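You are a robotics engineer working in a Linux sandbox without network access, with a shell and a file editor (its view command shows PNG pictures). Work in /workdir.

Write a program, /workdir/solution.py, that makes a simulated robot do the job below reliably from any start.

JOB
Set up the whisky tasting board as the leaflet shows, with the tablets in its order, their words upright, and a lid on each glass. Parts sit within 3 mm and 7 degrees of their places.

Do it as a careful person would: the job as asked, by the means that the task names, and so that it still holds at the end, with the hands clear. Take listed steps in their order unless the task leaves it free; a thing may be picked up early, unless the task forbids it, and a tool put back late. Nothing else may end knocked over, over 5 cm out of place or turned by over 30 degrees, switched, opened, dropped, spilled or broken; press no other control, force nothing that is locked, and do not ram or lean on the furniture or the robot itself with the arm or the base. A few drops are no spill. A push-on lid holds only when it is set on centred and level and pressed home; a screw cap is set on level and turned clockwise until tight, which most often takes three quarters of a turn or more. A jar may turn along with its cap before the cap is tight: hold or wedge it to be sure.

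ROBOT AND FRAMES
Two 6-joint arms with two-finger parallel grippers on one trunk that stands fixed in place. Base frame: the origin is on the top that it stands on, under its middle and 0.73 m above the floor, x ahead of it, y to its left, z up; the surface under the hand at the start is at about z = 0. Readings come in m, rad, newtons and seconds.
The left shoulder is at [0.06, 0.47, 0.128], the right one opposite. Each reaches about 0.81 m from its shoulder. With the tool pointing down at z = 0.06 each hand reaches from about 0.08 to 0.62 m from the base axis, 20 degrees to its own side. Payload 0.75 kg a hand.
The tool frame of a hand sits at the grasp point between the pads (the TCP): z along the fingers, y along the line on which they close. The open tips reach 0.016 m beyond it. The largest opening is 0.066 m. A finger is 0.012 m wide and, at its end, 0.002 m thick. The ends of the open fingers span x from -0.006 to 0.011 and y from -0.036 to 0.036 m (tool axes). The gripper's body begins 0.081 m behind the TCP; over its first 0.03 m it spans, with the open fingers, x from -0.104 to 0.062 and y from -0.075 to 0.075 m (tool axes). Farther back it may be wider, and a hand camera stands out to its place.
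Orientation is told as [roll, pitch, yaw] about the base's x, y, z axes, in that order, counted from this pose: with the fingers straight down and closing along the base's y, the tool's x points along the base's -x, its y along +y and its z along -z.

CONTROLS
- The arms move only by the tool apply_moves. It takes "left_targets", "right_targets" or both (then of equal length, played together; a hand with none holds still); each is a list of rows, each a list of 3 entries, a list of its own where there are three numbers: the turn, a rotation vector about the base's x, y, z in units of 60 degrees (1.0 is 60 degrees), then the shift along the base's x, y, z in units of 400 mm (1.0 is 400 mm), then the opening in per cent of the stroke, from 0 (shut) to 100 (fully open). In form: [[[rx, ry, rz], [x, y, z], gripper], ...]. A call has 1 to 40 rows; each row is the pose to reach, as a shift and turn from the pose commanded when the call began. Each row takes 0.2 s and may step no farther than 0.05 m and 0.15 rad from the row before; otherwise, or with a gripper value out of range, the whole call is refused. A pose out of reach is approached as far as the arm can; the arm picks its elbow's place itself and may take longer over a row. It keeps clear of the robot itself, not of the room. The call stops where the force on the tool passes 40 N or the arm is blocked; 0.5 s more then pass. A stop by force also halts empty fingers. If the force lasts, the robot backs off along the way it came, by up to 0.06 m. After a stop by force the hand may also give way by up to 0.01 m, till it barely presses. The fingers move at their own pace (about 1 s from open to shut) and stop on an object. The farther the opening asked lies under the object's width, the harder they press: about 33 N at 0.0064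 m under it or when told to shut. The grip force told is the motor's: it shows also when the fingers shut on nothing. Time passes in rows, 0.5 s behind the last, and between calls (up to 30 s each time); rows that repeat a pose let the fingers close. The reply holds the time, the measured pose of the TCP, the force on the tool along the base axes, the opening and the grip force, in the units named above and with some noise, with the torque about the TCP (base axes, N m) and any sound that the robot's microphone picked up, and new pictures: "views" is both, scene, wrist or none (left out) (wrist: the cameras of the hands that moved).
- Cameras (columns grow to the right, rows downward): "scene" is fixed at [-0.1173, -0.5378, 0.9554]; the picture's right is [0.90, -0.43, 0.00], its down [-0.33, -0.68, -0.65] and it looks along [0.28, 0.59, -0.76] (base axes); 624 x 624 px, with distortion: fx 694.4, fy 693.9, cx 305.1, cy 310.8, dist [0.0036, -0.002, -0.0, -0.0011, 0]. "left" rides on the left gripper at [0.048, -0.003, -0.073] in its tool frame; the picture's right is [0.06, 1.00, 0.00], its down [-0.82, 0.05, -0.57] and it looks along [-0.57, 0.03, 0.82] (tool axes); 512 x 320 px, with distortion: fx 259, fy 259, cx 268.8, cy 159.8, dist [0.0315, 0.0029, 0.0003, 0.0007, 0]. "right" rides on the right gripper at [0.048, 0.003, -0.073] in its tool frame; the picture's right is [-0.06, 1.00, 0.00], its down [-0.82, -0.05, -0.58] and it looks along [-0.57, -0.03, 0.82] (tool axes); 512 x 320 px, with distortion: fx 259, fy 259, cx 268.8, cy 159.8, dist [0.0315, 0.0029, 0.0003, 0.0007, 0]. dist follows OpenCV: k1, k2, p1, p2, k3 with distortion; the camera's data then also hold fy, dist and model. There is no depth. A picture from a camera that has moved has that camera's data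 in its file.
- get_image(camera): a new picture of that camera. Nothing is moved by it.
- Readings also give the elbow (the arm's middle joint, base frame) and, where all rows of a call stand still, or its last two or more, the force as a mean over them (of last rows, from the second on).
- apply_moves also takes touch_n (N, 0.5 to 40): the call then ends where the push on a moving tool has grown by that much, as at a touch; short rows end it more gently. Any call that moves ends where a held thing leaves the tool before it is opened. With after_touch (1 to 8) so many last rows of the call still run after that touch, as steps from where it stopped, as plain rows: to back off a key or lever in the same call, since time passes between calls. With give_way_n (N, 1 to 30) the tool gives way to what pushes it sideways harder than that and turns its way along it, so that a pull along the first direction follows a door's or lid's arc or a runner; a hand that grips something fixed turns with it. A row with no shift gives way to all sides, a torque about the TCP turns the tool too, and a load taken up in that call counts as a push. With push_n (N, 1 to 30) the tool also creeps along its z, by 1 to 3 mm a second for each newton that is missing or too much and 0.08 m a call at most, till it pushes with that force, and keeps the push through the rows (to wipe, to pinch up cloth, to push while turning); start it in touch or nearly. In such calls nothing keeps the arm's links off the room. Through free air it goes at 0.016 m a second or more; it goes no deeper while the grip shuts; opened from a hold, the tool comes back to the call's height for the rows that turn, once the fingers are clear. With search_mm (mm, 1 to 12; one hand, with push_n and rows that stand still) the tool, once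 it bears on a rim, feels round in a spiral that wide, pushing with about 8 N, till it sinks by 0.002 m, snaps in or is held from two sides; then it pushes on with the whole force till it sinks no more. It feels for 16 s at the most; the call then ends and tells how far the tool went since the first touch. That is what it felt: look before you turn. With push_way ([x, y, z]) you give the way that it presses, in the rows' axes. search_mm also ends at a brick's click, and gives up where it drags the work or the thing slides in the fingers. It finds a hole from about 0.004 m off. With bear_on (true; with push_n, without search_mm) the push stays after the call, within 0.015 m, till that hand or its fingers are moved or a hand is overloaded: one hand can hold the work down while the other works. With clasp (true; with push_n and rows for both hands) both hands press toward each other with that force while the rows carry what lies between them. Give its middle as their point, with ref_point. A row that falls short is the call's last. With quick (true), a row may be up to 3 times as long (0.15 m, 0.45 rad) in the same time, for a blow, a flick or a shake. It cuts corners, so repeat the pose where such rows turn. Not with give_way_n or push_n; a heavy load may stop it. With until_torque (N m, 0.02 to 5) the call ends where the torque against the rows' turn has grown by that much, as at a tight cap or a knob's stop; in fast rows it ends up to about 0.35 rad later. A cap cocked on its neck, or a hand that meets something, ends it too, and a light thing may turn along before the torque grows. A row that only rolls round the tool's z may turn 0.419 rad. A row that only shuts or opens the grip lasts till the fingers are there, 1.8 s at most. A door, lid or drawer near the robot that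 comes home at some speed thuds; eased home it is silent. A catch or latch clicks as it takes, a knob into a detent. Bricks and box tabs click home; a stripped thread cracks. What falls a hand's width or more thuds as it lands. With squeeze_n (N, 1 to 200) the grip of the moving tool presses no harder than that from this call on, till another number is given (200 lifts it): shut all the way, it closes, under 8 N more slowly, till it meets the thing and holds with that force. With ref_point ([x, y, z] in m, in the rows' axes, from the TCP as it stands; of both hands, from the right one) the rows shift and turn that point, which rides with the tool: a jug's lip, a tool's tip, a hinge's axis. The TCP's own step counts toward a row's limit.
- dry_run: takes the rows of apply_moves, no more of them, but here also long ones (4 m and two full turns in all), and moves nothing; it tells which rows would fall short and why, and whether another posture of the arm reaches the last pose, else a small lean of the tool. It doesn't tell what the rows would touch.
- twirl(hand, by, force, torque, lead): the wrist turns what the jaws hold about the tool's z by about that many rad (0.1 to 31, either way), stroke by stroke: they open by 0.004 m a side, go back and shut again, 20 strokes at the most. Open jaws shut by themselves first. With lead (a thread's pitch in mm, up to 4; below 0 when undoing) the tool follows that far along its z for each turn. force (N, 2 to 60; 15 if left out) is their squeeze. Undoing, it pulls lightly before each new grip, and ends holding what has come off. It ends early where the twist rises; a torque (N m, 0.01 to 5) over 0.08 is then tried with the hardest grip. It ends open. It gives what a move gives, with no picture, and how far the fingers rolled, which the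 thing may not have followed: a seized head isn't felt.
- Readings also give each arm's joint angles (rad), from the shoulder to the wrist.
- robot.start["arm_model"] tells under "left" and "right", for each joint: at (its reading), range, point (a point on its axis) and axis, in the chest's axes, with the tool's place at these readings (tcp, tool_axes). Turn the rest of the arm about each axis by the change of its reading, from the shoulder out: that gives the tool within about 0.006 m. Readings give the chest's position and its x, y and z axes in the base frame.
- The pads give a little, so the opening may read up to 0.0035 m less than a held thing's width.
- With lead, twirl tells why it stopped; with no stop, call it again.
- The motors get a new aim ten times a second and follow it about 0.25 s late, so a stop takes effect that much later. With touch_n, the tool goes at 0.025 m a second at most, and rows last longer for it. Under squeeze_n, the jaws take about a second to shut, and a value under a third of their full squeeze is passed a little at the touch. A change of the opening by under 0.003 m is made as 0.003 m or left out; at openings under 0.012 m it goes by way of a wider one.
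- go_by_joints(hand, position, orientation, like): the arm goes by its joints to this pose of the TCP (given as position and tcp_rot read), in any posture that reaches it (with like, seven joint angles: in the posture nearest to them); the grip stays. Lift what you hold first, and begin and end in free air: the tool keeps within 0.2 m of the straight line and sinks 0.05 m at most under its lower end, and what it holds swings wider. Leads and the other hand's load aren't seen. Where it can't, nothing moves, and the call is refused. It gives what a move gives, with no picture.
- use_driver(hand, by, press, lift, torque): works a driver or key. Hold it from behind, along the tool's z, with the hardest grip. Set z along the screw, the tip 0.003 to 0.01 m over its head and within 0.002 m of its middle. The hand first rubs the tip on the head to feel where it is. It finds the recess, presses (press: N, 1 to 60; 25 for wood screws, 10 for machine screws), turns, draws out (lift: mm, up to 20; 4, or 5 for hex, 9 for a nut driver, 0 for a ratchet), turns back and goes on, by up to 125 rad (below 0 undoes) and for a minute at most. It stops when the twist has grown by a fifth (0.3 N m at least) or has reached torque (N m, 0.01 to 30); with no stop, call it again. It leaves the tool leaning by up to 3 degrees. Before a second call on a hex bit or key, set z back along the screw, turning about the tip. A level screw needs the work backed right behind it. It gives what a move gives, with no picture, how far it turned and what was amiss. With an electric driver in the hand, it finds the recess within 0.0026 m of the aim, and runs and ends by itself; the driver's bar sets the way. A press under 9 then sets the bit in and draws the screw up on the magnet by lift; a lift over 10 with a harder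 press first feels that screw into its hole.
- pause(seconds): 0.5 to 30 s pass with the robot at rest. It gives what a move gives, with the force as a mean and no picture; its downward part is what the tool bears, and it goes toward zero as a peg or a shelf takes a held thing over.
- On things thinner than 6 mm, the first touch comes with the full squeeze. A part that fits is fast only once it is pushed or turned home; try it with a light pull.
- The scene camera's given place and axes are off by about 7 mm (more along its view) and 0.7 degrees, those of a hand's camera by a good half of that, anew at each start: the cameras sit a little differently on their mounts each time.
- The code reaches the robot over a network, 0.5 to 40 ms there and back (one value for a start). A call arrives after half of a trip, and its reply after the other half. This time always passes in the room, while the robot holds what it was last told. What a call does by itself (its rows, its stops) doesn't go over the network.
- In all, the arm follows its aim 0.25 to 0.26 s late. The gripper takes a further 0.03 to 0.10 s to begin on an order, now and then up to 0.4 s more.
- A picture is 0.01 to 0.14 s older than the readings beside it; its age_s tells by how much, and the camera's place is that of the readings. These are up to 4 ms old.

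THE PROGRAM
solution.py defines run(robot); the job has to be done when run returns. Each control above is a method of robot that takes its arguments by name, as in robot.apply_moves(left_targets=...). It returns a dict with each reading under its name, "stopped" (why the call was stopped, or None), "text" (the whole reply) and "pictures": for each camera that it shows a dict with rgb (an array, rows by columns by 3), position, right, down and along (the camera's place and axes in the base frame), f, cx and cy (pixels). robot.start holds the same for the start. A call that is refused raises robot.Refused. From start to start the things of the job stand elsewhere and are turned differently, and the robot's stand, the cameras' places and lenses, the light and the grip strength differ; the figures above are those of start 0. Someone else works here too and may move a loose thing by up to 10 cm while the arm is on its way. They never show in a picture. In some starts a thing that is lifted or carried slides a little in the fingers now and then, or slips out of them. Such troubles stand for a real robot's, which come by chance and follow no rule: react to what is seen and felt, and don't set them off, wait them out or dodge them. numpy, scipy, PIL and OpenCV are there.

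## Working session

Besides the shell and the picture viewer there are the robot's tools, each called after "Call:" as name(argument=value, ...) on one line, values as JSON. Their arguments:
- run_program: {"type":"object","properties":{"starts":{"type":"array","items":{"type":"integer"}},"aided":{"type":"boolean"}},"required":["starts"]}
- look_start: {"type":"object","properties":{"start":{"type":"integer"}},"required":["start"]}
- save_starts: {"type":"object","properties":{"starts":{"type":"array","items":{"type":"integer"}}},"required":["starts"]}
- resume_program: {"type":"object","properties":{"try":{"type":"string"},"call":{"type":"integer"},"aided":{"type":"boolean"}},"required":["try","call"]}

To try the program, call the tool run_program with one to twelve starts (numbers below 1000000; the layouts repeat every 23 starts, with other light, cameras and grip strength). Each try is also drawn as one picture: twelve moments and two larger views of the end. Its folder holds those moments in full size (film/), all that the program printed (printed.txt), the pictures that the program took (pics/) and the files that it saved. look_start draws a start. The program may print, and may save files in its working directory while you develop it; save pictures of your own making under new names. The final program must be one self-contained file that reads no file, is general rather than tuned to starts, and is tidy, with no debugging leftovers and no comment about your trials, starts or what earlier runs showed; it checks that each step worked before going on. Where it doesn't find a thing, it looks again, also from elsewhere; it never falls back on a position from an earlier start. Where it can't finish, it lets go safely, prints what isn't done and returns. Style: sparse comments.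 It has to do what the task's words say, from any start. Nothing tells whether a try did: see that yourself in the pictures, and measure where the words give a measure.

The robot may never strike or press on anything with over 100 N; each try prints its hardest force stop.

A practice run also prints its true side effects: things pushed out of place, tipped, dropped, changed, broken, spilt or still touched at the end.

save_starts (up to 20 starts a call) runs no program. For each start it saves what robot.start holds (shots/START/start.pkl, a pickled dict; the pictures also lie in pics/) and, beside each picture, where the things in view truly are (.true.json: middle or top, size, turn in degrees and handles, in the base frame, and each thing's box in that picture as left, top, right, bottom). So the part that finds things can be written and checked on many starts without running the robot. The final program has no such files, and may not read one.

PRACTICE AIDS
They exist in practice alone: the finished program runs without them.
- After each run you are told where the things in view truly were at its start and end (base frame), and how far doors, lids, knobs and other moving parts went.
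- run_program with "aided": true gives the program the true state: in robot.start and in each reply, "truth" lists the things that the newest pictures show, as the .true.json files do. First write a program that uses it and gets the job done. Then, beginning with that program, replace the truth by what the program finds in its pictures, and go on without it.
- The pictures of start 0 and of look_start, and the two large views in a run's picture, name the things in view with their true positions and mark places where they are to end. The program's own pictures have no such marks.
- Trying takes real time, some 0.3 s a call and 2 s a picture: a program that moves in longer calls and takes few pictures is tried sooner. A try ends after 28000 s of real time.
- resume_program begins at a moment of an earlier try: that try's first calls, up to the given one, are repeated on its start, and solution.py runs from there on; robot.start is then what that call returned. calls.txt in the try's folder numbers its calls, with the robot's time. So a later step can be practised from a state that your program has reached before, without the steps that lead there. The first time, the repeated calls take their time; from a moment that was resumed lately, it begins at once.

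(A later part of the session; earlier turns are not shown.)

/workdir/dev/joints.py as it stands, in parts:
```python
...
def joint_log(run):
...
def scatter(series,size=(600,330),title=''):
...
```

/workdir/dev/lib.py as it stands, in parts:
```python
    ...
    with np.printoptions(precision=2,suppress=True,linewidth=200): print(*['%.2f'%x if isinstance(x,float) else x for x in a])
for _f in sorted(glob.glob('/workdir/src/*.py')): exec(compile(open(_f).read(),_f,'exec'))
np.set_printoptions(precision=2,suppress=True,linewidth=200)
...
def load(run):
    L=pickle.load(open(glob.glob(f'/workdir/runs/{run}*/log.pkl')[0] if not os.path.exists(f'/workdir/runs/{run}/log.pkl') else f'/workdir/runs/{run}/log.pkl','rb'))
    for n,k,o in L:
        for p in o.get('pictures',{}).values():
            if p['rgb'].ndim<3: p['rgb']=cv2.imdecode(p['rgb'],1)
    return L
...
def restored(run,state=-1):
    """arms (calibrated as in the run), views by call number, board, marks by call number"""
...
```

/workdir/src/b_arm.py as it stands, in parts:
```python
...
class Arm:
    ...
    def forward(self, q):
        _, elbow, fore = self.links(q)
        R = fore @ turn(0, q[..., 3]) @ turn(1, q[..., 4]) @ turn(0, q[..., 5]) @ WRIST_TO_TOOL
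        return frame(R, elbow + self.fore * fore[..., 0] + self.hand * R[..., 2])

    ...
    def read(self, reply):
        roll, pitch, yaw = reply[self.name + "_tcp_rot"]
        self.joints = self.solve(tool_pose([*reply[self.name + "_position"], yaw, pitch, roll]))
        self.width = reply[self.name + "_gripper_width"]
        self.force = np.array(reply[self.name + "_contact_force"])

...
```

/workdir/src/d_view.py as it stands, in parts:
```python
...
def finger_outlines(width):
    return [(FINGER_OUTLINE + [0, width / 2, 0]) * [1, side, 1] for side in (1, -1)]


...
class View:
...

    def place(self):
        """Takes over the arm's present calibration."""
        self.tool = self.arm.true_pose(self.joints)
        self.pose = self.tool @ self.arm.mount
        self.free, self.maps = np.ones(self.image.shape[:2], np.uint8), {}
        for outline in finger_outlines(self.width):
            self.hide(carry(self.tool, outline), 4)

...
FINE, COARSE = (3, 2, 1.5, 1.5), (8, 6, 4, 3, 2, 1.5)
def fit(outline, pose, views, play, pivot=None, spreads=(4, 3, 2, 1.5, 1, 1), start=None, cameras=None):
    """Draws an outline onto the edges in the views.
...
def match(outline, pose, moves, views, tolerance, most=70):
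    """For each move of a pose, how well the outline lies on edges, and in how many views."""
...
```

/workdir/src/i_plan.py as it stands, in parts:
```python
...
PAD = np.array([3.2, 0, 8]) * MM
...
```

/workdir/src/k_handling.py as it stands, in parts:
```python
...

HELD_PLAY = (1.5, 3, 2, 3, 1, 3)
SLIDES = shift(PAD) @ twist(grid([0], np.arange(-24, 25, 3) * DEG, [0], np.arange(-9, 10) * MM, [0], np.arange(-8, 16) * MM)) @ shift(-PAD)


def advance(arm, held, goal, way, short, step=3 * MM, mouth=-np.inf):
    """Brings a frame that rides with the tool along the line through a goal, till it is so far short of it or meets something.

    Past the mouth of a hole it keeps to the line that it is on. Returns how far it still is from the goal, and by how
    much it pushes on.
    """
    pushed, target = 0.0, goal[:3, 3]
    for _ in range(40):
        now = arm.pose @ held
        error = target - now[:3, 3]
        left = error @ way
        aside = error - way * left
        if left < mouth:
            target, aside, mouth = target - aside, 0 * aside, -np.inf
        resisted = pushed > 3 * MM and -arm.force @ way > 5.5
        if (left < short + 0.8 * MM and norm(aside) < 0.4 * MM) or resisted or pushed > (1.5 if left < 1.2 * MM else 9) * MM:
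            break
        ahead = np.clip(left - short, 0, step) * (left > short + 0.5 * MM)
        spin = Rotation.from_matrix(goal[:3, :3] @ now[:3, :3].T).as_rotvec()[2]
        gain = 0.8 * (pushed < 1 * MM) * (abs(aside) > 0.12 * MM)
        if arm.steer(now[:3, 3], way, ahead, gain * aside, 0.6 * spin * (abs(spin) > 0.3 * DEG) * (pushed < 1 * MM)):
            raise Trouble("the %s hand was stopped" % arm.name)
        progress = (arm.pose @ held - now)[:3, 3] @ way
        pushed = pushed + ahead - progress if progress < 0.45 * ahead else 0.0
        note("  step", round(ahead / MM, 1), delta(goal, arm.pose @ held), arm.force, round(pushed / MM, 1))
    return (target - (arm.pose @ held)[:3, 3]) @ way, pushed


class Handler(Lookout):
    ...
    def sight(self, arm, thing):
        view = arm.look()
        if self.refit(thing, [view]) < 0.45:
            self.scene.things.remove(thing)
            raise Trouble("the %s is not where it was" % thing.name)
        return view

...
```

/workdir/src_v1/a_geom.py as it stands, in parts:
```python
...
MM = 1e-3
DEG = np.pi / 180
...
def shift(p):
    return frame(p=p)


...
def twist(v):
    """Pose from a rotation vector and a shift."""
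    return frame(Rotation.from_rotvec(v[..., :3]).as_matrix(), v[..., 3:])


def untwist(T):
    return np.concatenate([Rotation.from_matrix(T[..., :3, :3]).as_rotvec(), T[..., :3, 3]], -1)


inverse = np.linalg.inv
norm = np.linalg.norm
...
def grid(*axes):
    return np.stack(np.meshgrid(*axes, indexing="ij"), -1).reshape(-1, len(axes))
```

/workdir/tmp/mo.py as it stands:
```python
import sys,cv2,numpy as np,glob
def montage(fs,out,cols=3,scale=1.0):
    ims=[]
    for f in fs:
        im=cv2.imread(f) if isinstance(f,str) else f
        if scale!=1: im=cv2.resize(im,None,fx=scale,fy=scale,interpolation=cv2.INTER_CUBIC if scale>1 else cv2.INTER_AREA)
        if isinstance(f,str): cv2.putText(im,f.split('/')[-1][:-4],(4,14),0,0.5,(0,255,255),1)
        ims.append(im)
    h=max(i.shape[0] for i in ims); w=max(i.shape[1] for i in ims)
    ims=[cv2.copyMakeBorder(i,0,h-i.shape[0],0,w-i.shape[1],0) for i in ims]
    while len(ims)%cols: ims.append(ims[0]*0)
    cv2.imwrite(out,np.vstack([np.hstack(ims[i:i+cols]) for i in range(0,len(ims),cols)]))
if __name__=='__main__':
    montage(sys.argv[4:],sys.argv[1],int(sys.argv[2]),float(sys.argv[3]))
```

```bash
cd /workdir && cat > tmp/j5.py <<'E'
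exec(open('dev/lib.py').read());exec(open('dev/joints.py').read())
ims=[];runs=['012_start18','012_start9','012_start3','011_start0'];cols=[(0,0,255),(0,160,0),(255,0,0),(0,140,200)]
D=[]
for run in runs:
    L=load(run);J=joint_log(run)['left'];R=[]
    for e in J:
        a=e['arm'];q=e['q'];T=a.forward(q);o=L[e['i']][2]
        S=untwist(shift(-T[:3,3])@a.forward(q+1e-4*np.eye(6))@inverse(T)@shift(T[:3,3]))/1e-4
        tau=-S@np.r_[o['left_moment'],o['left_contact_force']]
        R.append(np.r_[(e['c']-q)/DEG,tau,q/DEG,norm(T[:2,3]-a.shoulder[:2])])
    D.append(np.array(R))
for j in(0,1,2,4):
    ims.append(scatter([(d[:,j],d[:,6+j],c) for d,c in zip(D,cols)],title='joint %d torque vs lead'%j))
for j in(1,2):
    ims.append(scatter([(d[:,18],d[:,j],c) for d,c in zip(D,cols)],title='joint %d lead vs r'%j))
montage(ims,'tmp/a.png',2)
E
python3 tmp/j5.py
```

```text
(no output)
```

View /workdir/tmp/a.png

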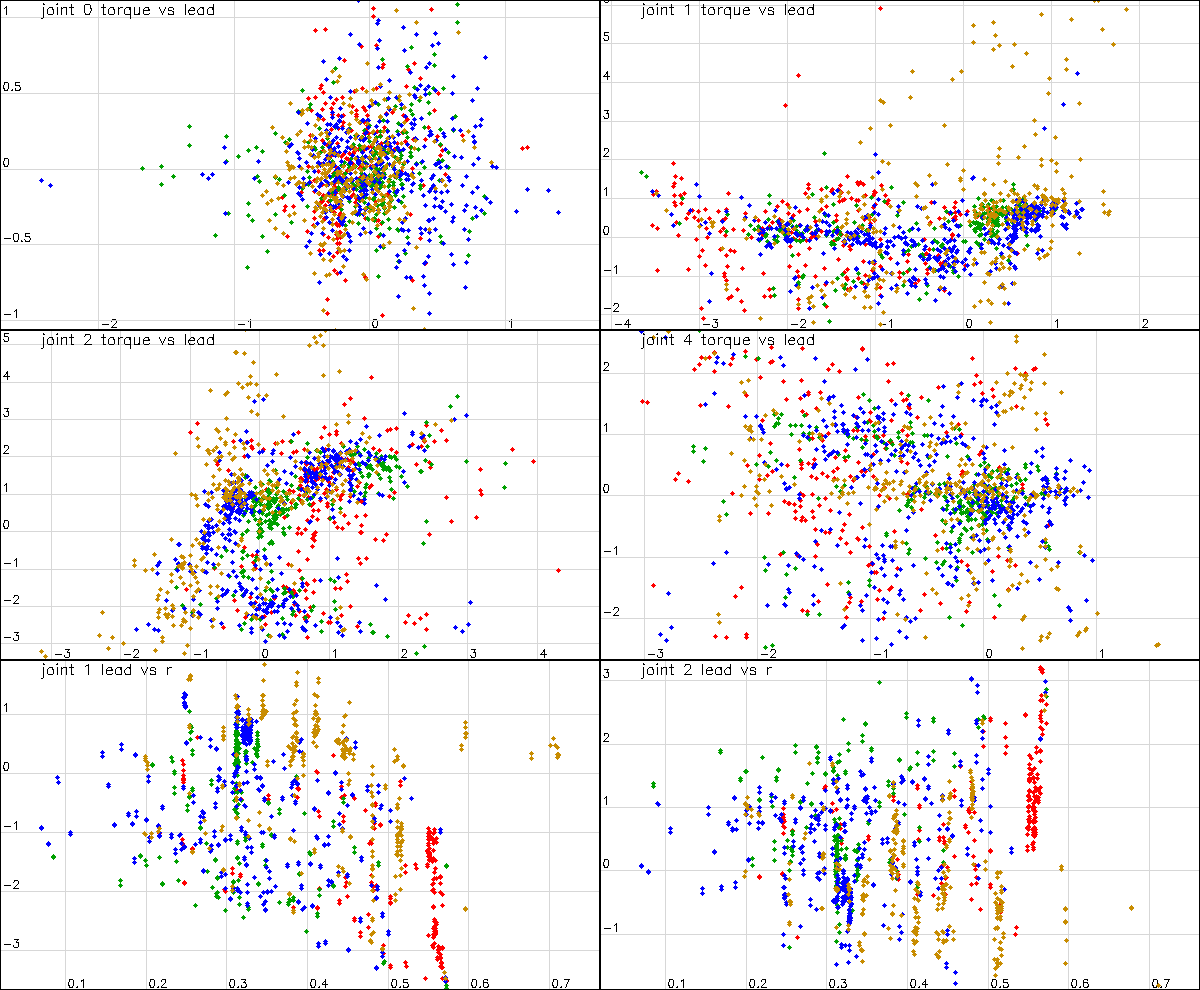

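```bash
cd /workdir && cat > tmp/j6.py <<'E'
exec(open('dev/lib.py').read());exec(open('dev/joints.py').read())
L=load('012_start18');J={e['i']:e for e in joint_log('012_start18')['left']}
np.set_printoptions(precision=3)
for i in range(88,106):
    o=L[i][2];e=J[i];a=e['arm']
    print(i,round(o['time_s'],2),np.array(o['left_joint angles'])/DEG,e['q']/DEG,np.array(o['left_position'])/MM,(a.forward(e['c'])[:3,3]-o['left_position'])/MM,o['left_moment'])
print(L[97][1],L[97][2].keys())
E
python3 tmp/j6.py; sed -n '95,101p' runs/012_start18/calls.txt | cut -c1-400
```

```text
88 217.5 [  51.795   55.004    0.      28.877    2.292   99.924 -118.889] [-51.782  55.239  28.409  -2.348 100.195 118.869] [403.4  21.1  84.1] [-0.145 -2.09   5.96 ] [-0.15, -0.06, -0.01]
89 218.3 [  51.795   55.119    0.      28.82     2.292   99.924 -118.889] [-51.782  55.239  28.409  -2.348 100.195 118.869] [403.4  21.1  84.1] [-0.145 -2.09   5.96 ] [-0.15, -0.1, 0.0]
90 219.3 [  52.082   54.889    0.      30.825    1.719   98.09  -119.003] [-52.101  55.053  30.346  -1.692  98.418 118.979] [403.   20.1  75.8] [ 0.292 -2.125 13.649] [0.12, 0.14, 0.0]
91 220.1 [  52.082   54.775    0.      32.372    1.604   97.116 -119.003] [-52.118  54.833  32.149  -1.651  97.265 118.908] [402.1  21.2  68.7] [ 1.046 -3.201 18.285] [0.11, 0.17, 0.01]
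92 220.9 [  52.082   54.775    0.      32.315    1.604   96.773 -119.118] [-52.122  54.706  32.398  -1.659  96.763 119.012] [402.7  20.3  68.6] [ 1.046 -3.271 18.366] [0.13, 0.13, -0.04]
93 221.7 [  52.082   54.775    0.      32.487    1.604   96.601 -119.003] [-52.135  54.762  32.481  -1.659  96.624 119.004] [402.7  20.1  67.6] [ 1.046 -3.071 19.366] [0.1, 0.12, -0.04]
94 222.5 [  52.082   54.717    0.      32.716    1.604   96.372 -119.003] [-52.135  54.738  32.718  -1.659  96.411 119.01 ] [402.7  20.1  66.6] [ 1.062 -3.087 18.659] [0.1, 0.12, -0.03]
95 223.2 [  52.082   54.775    0.      32.888    1.604   96.314 -119.003] [-52.135  54.718  32.928  -1.658  96.221 119.016] [402.7  20.1  65.7] [ 1.078 -3.102 17.555] [0.15, 0.13, -0.03]
96 224.0 [  52.082   54.717    0.      33.002    1.604   95.684 -119.003] [-52.151  54.736  32.97   -1.653  95.699 118.993] [403.6  18.7  65.2] [ 0.189 -1.71  16.051] [0.15, 0.14, -0.04]
97 224.7 [  52.082   54.717    0.      33.002    1.604   95.512 -119.003] [-52.153  54.897  32.653  -1.581  95.749 118.989] [404.2  18.3  65.2] [-0.408 -1.307 14.047] [0.16, 0.15, -0.02]
98 225.6 [  52.196   54.603    0.      34.893    1.604   94.423 -119.003] [-52.197  54.457  35.149  -1.607  94.232 119.011] [402.2  20.   56.7] [ 1.581 -2.986 20.541] [0.14, 0.18, -0.04]
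99 226.3 [  52.196   54.603    0.      35.695    1.49    93.679 -119.003] [-52.177  54.66   35.55   -1.551  93.854 118.94 ] [402.3  20.5  52.6] [ 1.512 -3.521 22.642] [0.12, 0.11, 0.03]
100 227.1 [  52.196   54.603    0.      35.695    1.49    93.621 -119.003] [-52.161  54.665  35.537  -1.605  93.762 118.953] [402.5  20.2  52.6] [ 1.254 -3.78  20.639] [0.14, 0.1, -0.02]
101 227.8 [  52.196   54.603    0.      36.383    1.49    92.991 -119.003] [-52.158  54.519  36.431  -1.604  93.015 118.976] [402.3  20.5  49.4] [ 1.483 -4.111 21.84 ] [0.16, 0.1, 0.0]
102 228.6 [  52.196   54.316    0.      37.185    1.49    92.304 -119.003] [-52.175  54.239  37.287  -1.56   92.282 118.972] [402.2  20.6  47.7] [ 1.043 -3.985 13.493] [0.13, 0.06, 0.0]
103 229.3 [  52.196   54.202    0.      37.414    1.49    92.017 -119.003] [-52.19   54.122  37.523  -1.544  91.958 118.956] [402.4  20.2  47.6] [ 0.828 -4.079 11.586] [0.13, 0.13, -0.01]
104 230.0 [  52.196   54.316    0.      36.211    1.49    92.819 -119.003] [-52.234  54.385  36.011  -1.502  92.925 118.988] [403.2  18.7  52.8] [ 0.825 -3.622 18.248] [-0.11, -0.1, -0.01]
105 230.8 [  52.196   54.316    0.      35.982    1.49    92.876 -119.003] [-52.222  54.368  35.927  -1.529  92.975 118.996] [403.3  18.6  53.4] [ 0.725 -3.522 17.648] [-0.11, -0.03, 0.07]
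{'left_targets': [[[-9e-07, 1.6e-06, 6.42e-05], [7.1e-06, 6e-06, -0.0050109], 0.0]]} dict_keys(['stopped', 'time_s', 'left_position', 'left_tcp_rot', 'left_contact_force', 'left_moment', 'left_gripper_width', 'left_grip_force', 'left_joint angles', 'left_elbow', 'right_position', 'right_tcp_rot', 'right_contact_force', 'right_moment', 'right_gripper_width', 'right_grip_force', 'right_joint angles', 'right_elbow', "left joints allow a turn about the tool's z of", 'chest position', 'chest axes', 'pictures'])
95 223.2 s apply_moves
96 224.0 s apply_moves
97 224.7 s apply_moves
98 225.6 s apply_moves
99 226.3 s apply_moves
100 227.1 s apply_moves
101 227.8 s apply_moves
```

```bash
cd /workdir && python3 dev/show.py 012_start3 83 85 87 89 96 110 -s 1.3 -c 3 -z 110,0,430,320 -r -g 1.2
```

```text
(no output)
```

View /workdir/tmp/a.png

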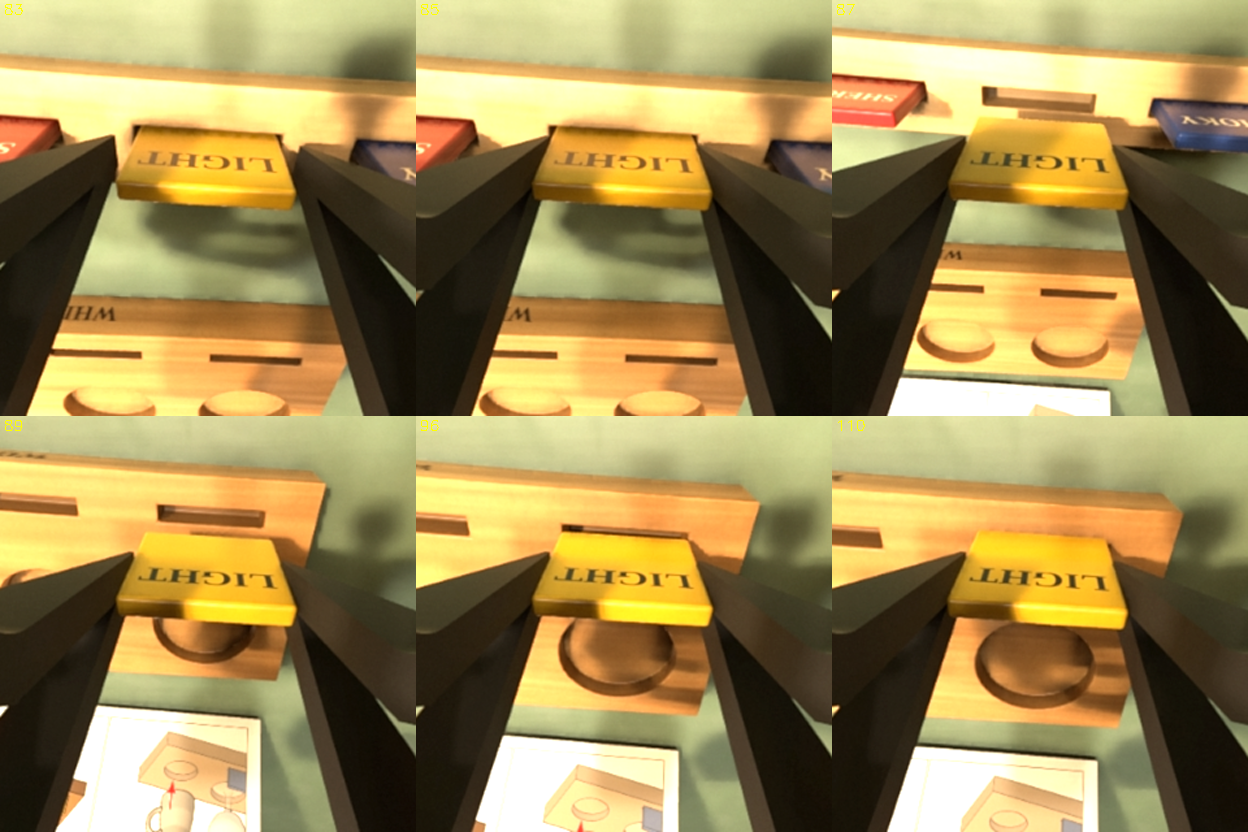

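```bash
cd /workdir && python3 - <<'E'
def sub(f,a,b,n=1):
    p='/workdir/src/'+f;s=open(p).read();assert s.count(a)>=1,(f,a);open(p,'w').write(s.replace(a,b) if n==0 else s.replace(a,b,n))
sub('d_view.py','''    def place(self):
        """Takes over the arm's present calibration."""''','''    def place(self, spare=0.0):
        """Takes over the arm's present calibration. With spare, edges that touch the fingers' insides stay in sight."""''')
sub('d_view.py','for outline in finger_outlines(self.width):','for outline in finger_outlines(self.width + 2 * spare):')
s=open('/workdir/src/k_handling.py').read()
a=s.index("HELD_PLAY");b=s.index("def advance")
s=s[:a]+'''HELD_PLAY = (1.5, 3, 2, 3, 1, 3)
SLIDE_STEPS = grid([0], np.arange(-30, 31, 2), [0], np.arange(-9, 10), [0], np.arange(-8, 16))
SLIDES = shift(PAD) @ twist(SLIDE_STEPS * np.repeat([DEG, MM], 3)) @ shift(-PAD)


def fit_held(outline, pose, view):
    """Fits a thing between the fingers, where it was or where it may have slid to."""
    view = copy.copy(view)
    view.place(3 * MM)
    pivot, moves = view.tool @ shift(PAD), view.tool @ SLIDES @ inverse(view.tool)
    best = fit(outline, pose, [view], HELD_PLAY, pivot, FINE)
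    if best.support < 0.93:
        scores, slid = match(outline, pose, moves, [view], 1)[0], []
        for _ in range(5):
            pick = scores.argmax()
            scores[norm((SLIDE_STEPS - SLIDE_STEPS[pick]) * [0, 0.4, 0, 1, 0, 1], axis=1) < 3] = 0
            slid.append(fit(outline, moves[pick] @ pose, [view], HELD_PLAY, pivot, (4, *FINE)))
        other = max(slid, key=lambda found: found.support * min(found.count / max(best.count, 1), 1))
        note("  slid?", best.support, best.count, other.support, other.count, delta(best.pose, other.pose))
        if other.support > best.support + 0.07:
            best = other
    return best


'''+s[b:]
open('/workdir/src/k_handling.py','w').write(s)
E
cat > tmp/h1.py <<'E'
exec(open('dev/lib.py').read())
note=lambda*a:0
def delta(A,B): return np.r_[Rotation.from_matrix(B[:3,:3]@A[:3,:3].T).as_rotvec()/DEG,(B-A)[:3,3]/MM].round(1)
A,V,B,K=restored('011_start0');rng=np.random.default_rng(0)
for kind,ref,calls in((Tablet,81,(81,83,87,92)),(Tablet,117,(117,119,123,128)),(Tablet,155,(155,157,161,166)),(Glass,194,(194,196,205)),(Glass,226,(228,230,239)),(Glass,262,(262,264,273)),(Lid,295,(295,297,301,306)),(Lid,357,(357,359,368)),(Jug,391,(391,393,402))):
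    G=inverse(V[ref].tool)@K[ref][0]
    for i in calls:
        v=V[i];f=fit_held(kind.in_hand,v.tool@G,v);G1=inverse(v.tool)@f.pose;errs=[];t0=time.time()
        for _ in range(8):
            s=rng.choice([.2,.5,1]);d=np.array([0,rng.uniform(-15,15)*DEG,0,rng.uniform(-4,4)*MM,0,rng.uniform(-8,3)*MM])*s
            g=fit_held(kind.in_hand,v.tool@shift(PAD)@twist(d)@shift(-PAD)@G1,v);errs.append('%.1f(%.2f)'%(norm((g.pose-f.pose)[:3,3])/MM,g.support))
        print(kind.name,i,'%.2f'%f.support,f.count,delta(G,G1),*errs,'%.2fs'%((time.time()-t0)/8))
E
python3 tmp/h1.py
```

```text
tablet 81 1.00 49 [-0.3  0.2 -0.2 -0.1  0.   0.4] 0.1(1.00) 0.1(1.00) 0.0(1.00) 0.0(1.00) 0.1(1.00) 0.1(1.00) 0.0(1.00) 0.0(1.00) 0.09s
tablet 83 1.00 50 [ 0.3  0.1  0.2 -0.  -0.1  0.1] 0.0(1.00) 0.0(1.00) 0.0(1.00) 0.0(1.00) 0.0(1.00) 0.1(1.00) 0.1(1.00) 0.0(1.00) 0.05s
tablet 87 1.00 49 [-0.1  0.2 -0.1 -0.1 -0.   0.3] 0.1(1.00) 0.1(1.00) 0.1(1.00) 0.0(1.00) 0.1(1.00) 0.0(1.00) 0.1(1.00) 0.0(1.00) 0.07s
tablet 92 1.00 50 [ 0.   0.2  0.1 -0.1 -0.1  0.2] 2.3(0.96) 3.8(0.96) 3.8(0.94) 2.4(1.00) 2.4(1.00) 2.4(1.00) 0.1(1.00) 2.4(1.00) 0.06s
tablet 117 1.00 50 [-0.2  0.2 -0.  -0.1  0.   0.3] 4.3(0.94) 0.0(1.00) 0.0(1.00) 0.0(1.00) 0.0(1.00) 2.1(0.98) 0.0(1.00) 2.1(0.98) 0.03s
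tablet 119 1.00 50 [-0.3  0.1  0.  -0.1  0.1  0.2] 0.0(1.00) 0.3(1.00) 0.3(1.00) 4.2(0.94) 0.1(1.00) 0.1(1.00) 0.1(1.00) 0.0(1.00) 0.05s
tablet 123 1.00 49 [-0.1  0.   0.   0.   0.1  0. ] 0.2(1.00) 4.0(0.96) 0.0(1.00) 0.2(0.98) 0.1(1.00) 0.0(1.00) 4.8(0.94) 3.5(0.96) 0.05s
tablet 128 1.00 50 [ 0.   0.8  0.3  0.2 -0.   0.5] 0.0(1.00) 0.0(1.00) 2.8(0.91) 0.0(1.00) 0.0(1.00) 0.0(1.00) 0.1(1.00) 0.0(1.00) 0.06s
tablet 155 1.00 51 [ 0.2  0.1  0.1 -0.   0.   0.1] 0.0(1.00) 0.1(1.00) 0.0(1.00) 0.0(1.00) 0.0(1.00) 0.1(1.00) 0.0(1.00) 0.0(1.00) 0.02s
tablet 157 1.00 51 [ 0.2  0.   0.1  0.   0.  -0. ] 0.1(1.00) 0.0(1.00) 0.0(1.00) 2.9(1.00) 2.9(1.00) 0.1(1.00) 0.0(1.00) 2.9(1.00) 0.10s
tablet 161 1.00 51 [0.1 0.4 0.1 0.1 0.  0.2] 3.1(1.00) 3.1(0.98) 0.0(1.00) 3.1(1.00) 0.0(1.00) 3.1(0.98) 0.0(1.00) 3.1(0.98) 0.07s
tablet 166 1.00 50 [ 0.2  0.2  0.   0.1 -0.   0. ] 3.3(0.98) 0.1(1.00) 4.7(0.98) 0.1(1.00) 0.0(1.00) 0.0(1.00) 0.0(1.00) 0.0(1.00) 0.09s
glass 194 0.93 88 [ 0.2  0.5  0.   0.7 -0.4  1.1] 0.0(0.93) 0.0(0.94) 0.0(0.94) 0.0(0.94) 0.0(0.94) 0.0(0.94) 0.0(0.94) 0.0(0.94) 0.07s
glass 196 0.92 88 [ 0.2  0.5 -0.   0.5 -0.2  1.1] 0.0(0.92) 0.0(0.92) 0.0(0.92) 0.0(0.92) 0.0(0.92) 0.0(0.92) 0.0(0.92) 0.0(0.92) 0.11s
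glass 205 0.91 88 [ 0.1  0.3 -0.   0.4 -0.2  1.1] 0.0(0.91) 0.0(0.91) 0.0(0.91) 0.0(0.91) 0.0(0.91) 0.0(0.90) 0.0(0.91) 0.0(0.91) 0.11s
glass 228 0.87 80 [ 0.6 -0.6  0.  -1.9 -1.3  1.6] 0.0(0.86) 0.0(0.87) 0.0(0.87) 0.0(0.87) 0.0(0.87) 0.0(0.87) 0.0(0.86) 0.0(0.87) 0.11s
glass 230 0.99 80 [ 0.4 -0.5  0.  -1.9 -1.   1.6] 0.0(0.99) 0.0(0.99) 0.0(0.99) 0.0(0.99) 0.0(0.99) 0.0(0.99) 0.0(0.99) 0.0(0.99) 0.07s
glass 239 0.95 80 [ 0.5 -0.6  0.  -1.9 -1.2  1.5] 0.0(0.96) 0.0(0.96) 0.0(0.96) 0.0(0.96) 0.0(0.96) 0.0(0.96) 0.0(0.96) 0.0(0.96) 0.11s
glass 262 0.58 105 [-0.3  0.4  0.5 -1.2  1.3  1.2] 0.5(0.62) 0.3(0.59) 0.4(0.59) 0.5(0.60) 0.3(0.64) 0.4(0.63) 0.4(0.60) 0.4(0.63) 0.11s
glass 264 0.63 108 [-1.5 -1.1  2.  -1.3  3.9  4. ] 0.1(0.60) 0.1(0.61) 0.1(0.59) 1.4(0.64) 0.1(0.60) 1.3(0.67) 0.2(0.62) 0.1(0.60) 0.11s
glass 273 0.63 108 [-1.7 -2.1  2.5 -1.   4.1  4.7] 0.1(0.60) 0.7(0.61) 0.1(0.61) 1.2(0.59) 0.1(0.64) 0.1(0.61) 0.1(0.64) 1.2(0.60) 0.11s
lid 295 0.96 49 [-0.5  0.3 -0.1  0.  -0.  -0.1] 0.1(0.96) 0.0(0.98) 1.6(0.91) 0.0(0.98) 1.3(0.96) 1.9(1.00) 0.0(0.98) 0.0(0.94) 0.06s
lid 297 0.98 50 [ 0.1  0.6  0.   0.3 -0.3 -0.4] 2.0(1.00) 2.0(1.00) 1.2(0.98) 0.0(0.98) 1.2(0.98) 0.1(0.96) 0.0(0.98) 0.0(0.98) 0.05s
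lid 301 0.94 50 [ 0.4  0.3  0.   0.3 -0.3 -0.6] 1.1(1.00) 4.7(0.91) 1.1(0.98) 1.7(1.00) 0.0(0.94) 1.2(0.98) 1.2(0.98) 1.2(0.98) 0.06s
lid 306 0.94 50 [ 0.5  0.4  0.   0.6 -0.4 -0.9] 1.7(1.00) 1.9(0.98) 1.7(1.00) 0.1(0.98) 1.1(0.98) 1.7(1.00) 1.0(0.98) 1.7(0.92) 0.09s
lid 357 0.94 49 [-0.4 -0.   0.1 -0.1  0.   0.2] 0.3(0.96) 0.1(0.96) 0.0(0.94) 0.0(0.94) 0.1(0.96) 0.2(0.96) 0.2(0.96) 0.1(0.96) 0.09s
lid 359 0.93 49 [-0.6  0.   0.2  0.   0.1 -0.2] 0.1(0.96) 1.5(0.92) 1.6(0.96) 0.1(0.92) 1.6(0.94) 1.6(0.94) 0.1(0.95) 0.0(0.94) 0.07s
lid 368 0.92 49 [-1.   0.1  0.3 -0.1  0.2 -0. ] 0.4(0.90) 0.9(0.91) 1.8(0.92) 1.8(0.92) 0.5(0.94) 0.1(0.94) 0.6(0.90) 0.2(0.92) 0.09s
jug 391 0.81 72 [-0.2 -0.2 -0.  -0.3  0.2  0. ] 0.0(0.81) 0.2(0.79) 1.4(0.77) 1.8(0.77) 1.3(0.77) 1.3(0.79) 0.2(0.81) 1.1(0.74) 0.12s
jug 393 0.79 70 [ 0.8 -0.  -0.3 -0.  -1.  -0.4] 0.4(0.81) 2.6(0.76) 0.1(0.78) 6.0(0.67) 3.0(0.78) 0.1(0.82) 2.6(0.77) 0.1(0.83) 0.12s
jug 402 0.76 71 [ 0.3 -0.6 -0.5 -0.7 -0.5 -0.4] 2.8(0.81) 2.7(0.82) 2.9(0.81) 2.7(0.82) 2.6(0.81) 2.7(0.81) 2.7(0.81) 2.7(0.81) 0.12s
```

```bash
cd /workdir && wc -l src/*.py dev/*.py && cat src/a_geom.py src/b_arm.py
```

```text
  101 src/a_geom.py
  177 src/b_arm.py
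  161 src/c_space.py
  258 src/d_view.py
  134 src/e_shapes.py
  141 src/f_calib.py
  221 src/g_scene.py
  101 src/h_motion.py
   68 src/i_plan.py
   96 src/j_lookout.py
  158 src/k_handling.py
  101 src/l_job.py
   18 dev/build.py
   14 dev/fake.py
   22 dev/joints.py
   63 dev/lib.py
   13 dev/show.py
   43 dev/wrap.py
 1890 total
"""Sets up the whisky tasting board: tablets, glasses, lids and jug, in the leaflet's order."""
import copy
from collections import namedtuple
from itertools import permutations

import cv2
import numpy as np
from scipy.interpolate import BSpline, make_interp_spline
from scipy.optimize import least_squares
from scipy.spatial.transform import Rotation

MM = 1e-3
DEG = np.pi / 180
X, Y, Z = np.eye(3)
TOOL_DOWN = np.diag([-1.0, 1.0, -1.0])


class Trouble(Exception):
    """A step did not work out."""


# ---------------------------------------------------------------- geometry

def turn(axis, angle):
    angle = np.asarray(angle, float)
    i, j = (axis + 1) % 3, (axis + 2) % 3
    R = np.zeros(angle.shape + (3, 3))
    R[..., axis, axis] = 1
    R[..., i, i] = R[..., j, j] = np.cos(angle)
    R[..., j, i] = np.sin(angle)
    R[..., i, j] = -np.sin(angle)
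    return R


def frame(R=np.eye(3), p=np.zeros(3)):
    R, p = np.asarray(R, float), np.asarray(p, float)
    T = np.zeros(np.broadcast_shapes(R.shape[:-2], p.shape[:-1]) + (4, 4))
    T[..., :3, :3], T[..., :3, 3], T[..., 3, 3] = R, p, 1
    return T


def shift(p):
    return frame(p=p)


def upright(x, y, z=0.0, yaw=0.0):
    return frame(turn(2, yaw), [x, y, z])


def twist(v):
    """Pose from a rotation vector and a shift."""
    return frame(Rotation.from_rotvec(v[..., :3]).as_matrix(), v[..., 3:])


def untwist(T):
    return np.concatenate([Rotation.from_matrix(T[..., :3, :3]).as_rotvec(), T[..., :3, 3]], -1)


inverse = np.linalg.inv
norm = np.linalg.norm


def carry(T, points):
    return points @ np.swapaxes(T[..., :3, :3], -1, -2) + T[..., None, :3, 3]


def unit(v):
    return v / (norm(v, axis=-1, keepdims=True) + 1e-12)


def wrap(angle):
    return (angle + np.pi) % (2 * np.pi) - np.pi


def yaw_of(T):
    return np.arctan2(T[1, 0], T[0, 0])


def tilt_of(T):
    return np.arccos(np.clip(T[2, 2], -1, 1))


def gap(A, B):
    return norm(A[:2, 3] - B[:2, 3])


def tool_pose(state):
    """A state is x, y, z, yaw, pitch and roll of the tool."""
    s = np.asarray(state, float)
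    return frame(turn(2, s[..., 3]) @ turn(1, s[..., 4]) @ turn(0, s[..., 5]) @ TOOL_DOWN, s[..., :3])


def circle(radius, z, count=48):
    a = np.arange(count) * 2 * np.pi / count
    return np.stack([radius * np.cos(a), radius * np.sin(a), np.full(count, float(z))], 1)


def grid(*axes):
    return np.stack(np.meshgrid(*axes, indexing="ij"), -1).reshape(-1, len(axes))


# ---------------------------------------------------------------- the arms

KINK = 0.196
WRIST_TO_TOOL = np.array([[0.0, 0, 1], [0, 1, 0], [-1, 0, 0]])
JOINT_LOW = np.array([-170, -95, 30, -150, 12, -165]) * DEG
JOINT_HIGH = np.array([170, 66, 170, 150, 121, 165]) * DEG
FULL_OPENING = 66 * MM
DEAD_BAND = np.array([0.13, 0.9, 0.4, 0.2, 0.25, 0.2]) * DEG
SAG = np.array([0, -0.65, 0, 0, -0.5, 0]) * DEG
LIGHT_JOINTS = [0, 3, 4, 5]


class Arm:
    """Kinematics and motion of one arm. Poses are true ones: the readings plus the calibration."""

    def __init__(self, robot, name):
        self.robot, self.name = robot, name
        model = robot.start["arm_model"][name]
        points = np.array(model["point"] + [model["tcp"]])
        self.shoulder = points[1] + robot.start["chest position"]
        self.upper, self.fore, self.hand = (norm(points[a] - points[b]) for a, b in ((1, 3), (3, 5), (5, 7)))
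        self.seat, self.offsets, self.sense = np.eye(4), np.zeros(6), np.zeros(6)
        self.opening = FULL_OPENING
        foot = upright(*self.shoulder[:2])
        self.base = [Solid(foot, 0, 0.02, 0.105), Solid(foot, 0, 0.15, 0.072)]
        self.read(robot.start)
        self.command = self.forward(self.joints)
        picture = robot.start["pictures"][name]
        self.given_mount = inverse(self.command) @ camera_pose(picture)
        self.mount = self.given_mount

    def links(self, q):
        waist = turn(2, q[..., 0])
        elbow = self.shoulder + self.upper * (waist @ turn(1, q[..., 1] + KINK))[..., 2]
        corner = self.shoulder + self.upper * np.cos(KINK) * (waist @ turn(1, q[..., 1]))[..., 2]
        return corner, elbow, waist @ turn(1, q[..., 1] + q[..., 2] - np.pi / 2)

    def forward(self, q):
        _, elbow, fore = self.links(q)
        R = fore @ turn(0, q[..., 3]) @ turn(1, q[..., 4]) @ turn(0, q[..., 5]) @ WRIST_TO_TOOL
        return frame(R, elbow + self.fore * fore[..., 0] + self.hand * R[..., 2])

    def solve(self, T):
        d = T[..., :3, 3] - self.hand * T[..., :3, 2] - self.shoulder
        a, b, c = self.upper, self.fore, norm(d, axis=-1)
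        q = np.zeros(d.shape[:-1] + (6,))
        q[..., 0] = np.arctan2(d[..., 1], d[..., 0])
        lift = np.arccos(np.clip((a * a + c * c - b * b) / (2 * a * c), -1, 1))
        q[..., 1] = np.arccos(d[..., 2] / c) - lift - KINK
        q[..., 2] = np.pi + KINK - np.arccos(np.clip((a * a + b * b - c * c) / (2 * a * b), -1, 1))
        R = np.swapaxes(self.links(q)[2], -1, -2) @ T[..., :3, :3] @ WRIST_TO_TOOL.T
        q[..., 3] = np.arctan2(R[..., 1, 0], -R[..., 2, 0])
        q[..., 4] = np.arccos(np.clip(R[..., 0, 0], -1, 1))
        q[..., 5] = np.arctan2(R[..., 0, 1], R[..., 0, 2])
        return q

    def read(self, reply):
        roll, pitch, yaw = reply[self.name + "_tcp_rot"]
        self.joints = self.solve(tool_pose([*reply[self.name + "_position"], yaw, pitch, roll]))
        self.width = reply[self.name + "_gripper_width"]
        self.force = np.array(reply[self.name + "_contact_force"])

    def true_pose(self, joints):
        return self.seat @ self.forward(joints + self.offsets)

    def joints_for(self, T):
        return self.solve(inverse(self.seat) @ T) - self.offsets

    def true_links(self, joints):
        """The shoulder, the back corner of the upper arm, the elbow and the wrist."""
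        corner, elbow, fore = self.links(joints + self.offsets)
        spots = np.broadcast_arrays(self.shoulder, corner, elbow, elbow + self.fore * fore[..., 0])
        return carry(self.seat, np.stack(spots, -2))

    @property
    def pose(self):
        return self.true_pose(self.joints)

    @property
    def state(self):
        return self.state_of(self.pose)

    def state_of(self, T):
        R = T[..., :3, :3] @ TOOL_DOWN
        q = self.solve(T)
        yaw = np.arctan2(R[..., 1, 0], R[..., 0, 0])
        natural = q[..., 0] - q[..., 5]
        angles = [natural + wrap(yaw - natural), -np.arcsin(R[..., 2, 0]), np.arctan2(R[..., 2, 1], R[..., 2, 2])]
        return np.concatenate([T[..., :3, 3], np.stack(angles, -1)], -1)

    def send(self, commands, **options):
        """Plays commanded poses as rows; returns why the call was stopped, if it was."""
        steps, last = [], self.command
        for T in commands:
            rotation, move = Rotation.from_matrix(T[:3, :3] @ last[:3, :3].T).as_rotvec(), T[:3, 3] - last[:3, 3]
            count = int(max(norm(rotation) / 0.14, norm(move) / 0.045)) + 1
            for k in np.arange(1, count + 1) / count:
                steps.append(frame(Rotation.from_rotvec(rotation * k).as_matrix() @ last[:3, :3], last[:3, 3] + move * k))
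            last = T
        for first in range(0, len(steps), 40):
            part = np.array(steps[first:first + 40])
            turns = Rotation.from_matrix(part[:, :3, :3] @ self.command[:3, :3].T).as_rotvec() / (60 * DEG)
            shifts = (part[:, :3, 3] - self.command[:3, 3]) / 0.4
            grip = float(np.clip(100 * self.opening / FULL_OPENING, 0, 100))
            rows = [[r.round(7).tolist(), s.round(7).tolist(), grip] for r, s in zip(turns, shifts)]
            self.reply = reply = self.robot.apply_moves(**{self.name + "_targets": rows}, **options)
            self.read(reply)
            if reply["stopped"]:
                note("STOPPED", self.name, reply["stopped"])
                self.command = self.forward(self.joints)
                return reply["stopped"]
            self.command = part[-1]
        return None

    def glide(self, poses, **options):
        """Passes through true poses, leading each joint by what its weight and friction hold back."""
        path = self.joints_for(np.array(poses))
        last, lead, commands = self.joints, self.solve(self.command) - self.joints, []
        for q in path:
            move = np.clip((q - last) / (0.25 * DEG), -1, 1)
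            wanted = SAG + DEAD_BAND * np.sign(move)
            lead = lead + 0.7 * abs(move) * (wanted - lead)
            self.sense = self.sense + 0.7 * abs(move) * (np.sign(move) - self.sense)
            commands.append(self.forward(q + lead))
            last = q
        return self.send(commands, **options)

    def follow(self, states, room, pace):
        """Follows a way, slowly at its ends and where there is little room."""
        changes = np.diff(states, axis=0)
        steps = norm(changes * STRIDE, axis=1)
        done = np.cumsum(steps) - steps / 2
        speed = np.minimum(np.clip(room[1:], 8 * MM, pace), 4 * MM + 0.45 * np.minimum(done, steps.sum() - done))
        rows = np.r_[0, np.cumsum(np.maximum(steps / speed, norm(changes[:, 3:], axis=1) / 0.12) + 1e-6)]
        at = np.linspace(0, rows[-1], int(rows[-1]) + 2)[1:]
        return self.glide(tool_pose(np.stack([np.interp(at, rows, column) for column in states.T], 1)))

    def steer(self, point, way, ahead, aside, spin=0.0):
        """Moves a point of the hand a little. What goes aside is left to the waist and the wrist, which stick least."""
        slopes = untwist(shift(-point) @ self.true_pose(self.joints + 1e-4 * np.eye(6)) @ inverse(self.pose) @ shift(point)).T / 1e-4
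        weights = np.diag([1 / DEG, 1 / DEG, 10 / DEG, 20 / MM, 20 / MM, 20 / MM])
        weights[3:, 3:] -= 19.5 / MM * np.outer(way, way)
        change = np.linalg.lstsq(slopes, np.r_[0, 0, 0, way * ahead], 1e-3)[0]
        change[LIGHT_JOINTS] += np.linalg.lstsq(weights @ slopes[:, LIGHT_JOINTS], weights @ np.r_[0, 0, spin, aside], None)[0]
        sense = np.where(abs(change) > 0.015 * DEG, np.sign(change), self.sense)
        change, self.sense = change + 0.45 * DEAD_BAND * (sense - self.sense), sense
        return self.send([self.forward(self.solve(self.command) + change)])

    def slide(self, goal, step=5 * MM, **options):
        """Goes straight to a pose nearby."""
        start = self.pose
        rotation, move = Rotation.from_matrix(goal[:3, :3] @ start[:3, :3].T).as_rotvec(), goal[:3, 3] - start[:3, 3]
        count = int(max(norm(move) / step, norm(rotation) / 0.05)) + 1
        shares = np.arange(1, count + 1)[:, None] / count
        turns = Rotation.from_rotvec(rotation * shares).as_matrix()
        return self.glide(frame(turns @ start[:3, :3], start[:3, 3] + move * shares), **options)

    def grip(self, opening, **options):
        self.opening = opening
        return self.send([self.command], **options)

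    def look(self):
        self.send([self.command], views="wrist")
        return View(self, self.reply["pictures"][self.name])

    def solids(self):
        """What the other arm has to keep clear of."""
        shoulder, corner, elbow, wrist = self.true_links(self.joints)
        hand = Solid(self.pose @ shift([-0.025, 0, 0]), -0.16, 0.02, 0.06, (0.03, 0.02))
        return self.base + [rod(shoulder, corner, 0.05), rod(elbow, wrist, 0.05), hand]


def camera_pose(picture):
    axes = np.array([picture["right"], picture["down"], picture["along"]]).T
    return frame(Rotation.from_matrix(axes).as_matrix(), picture["position"])
```

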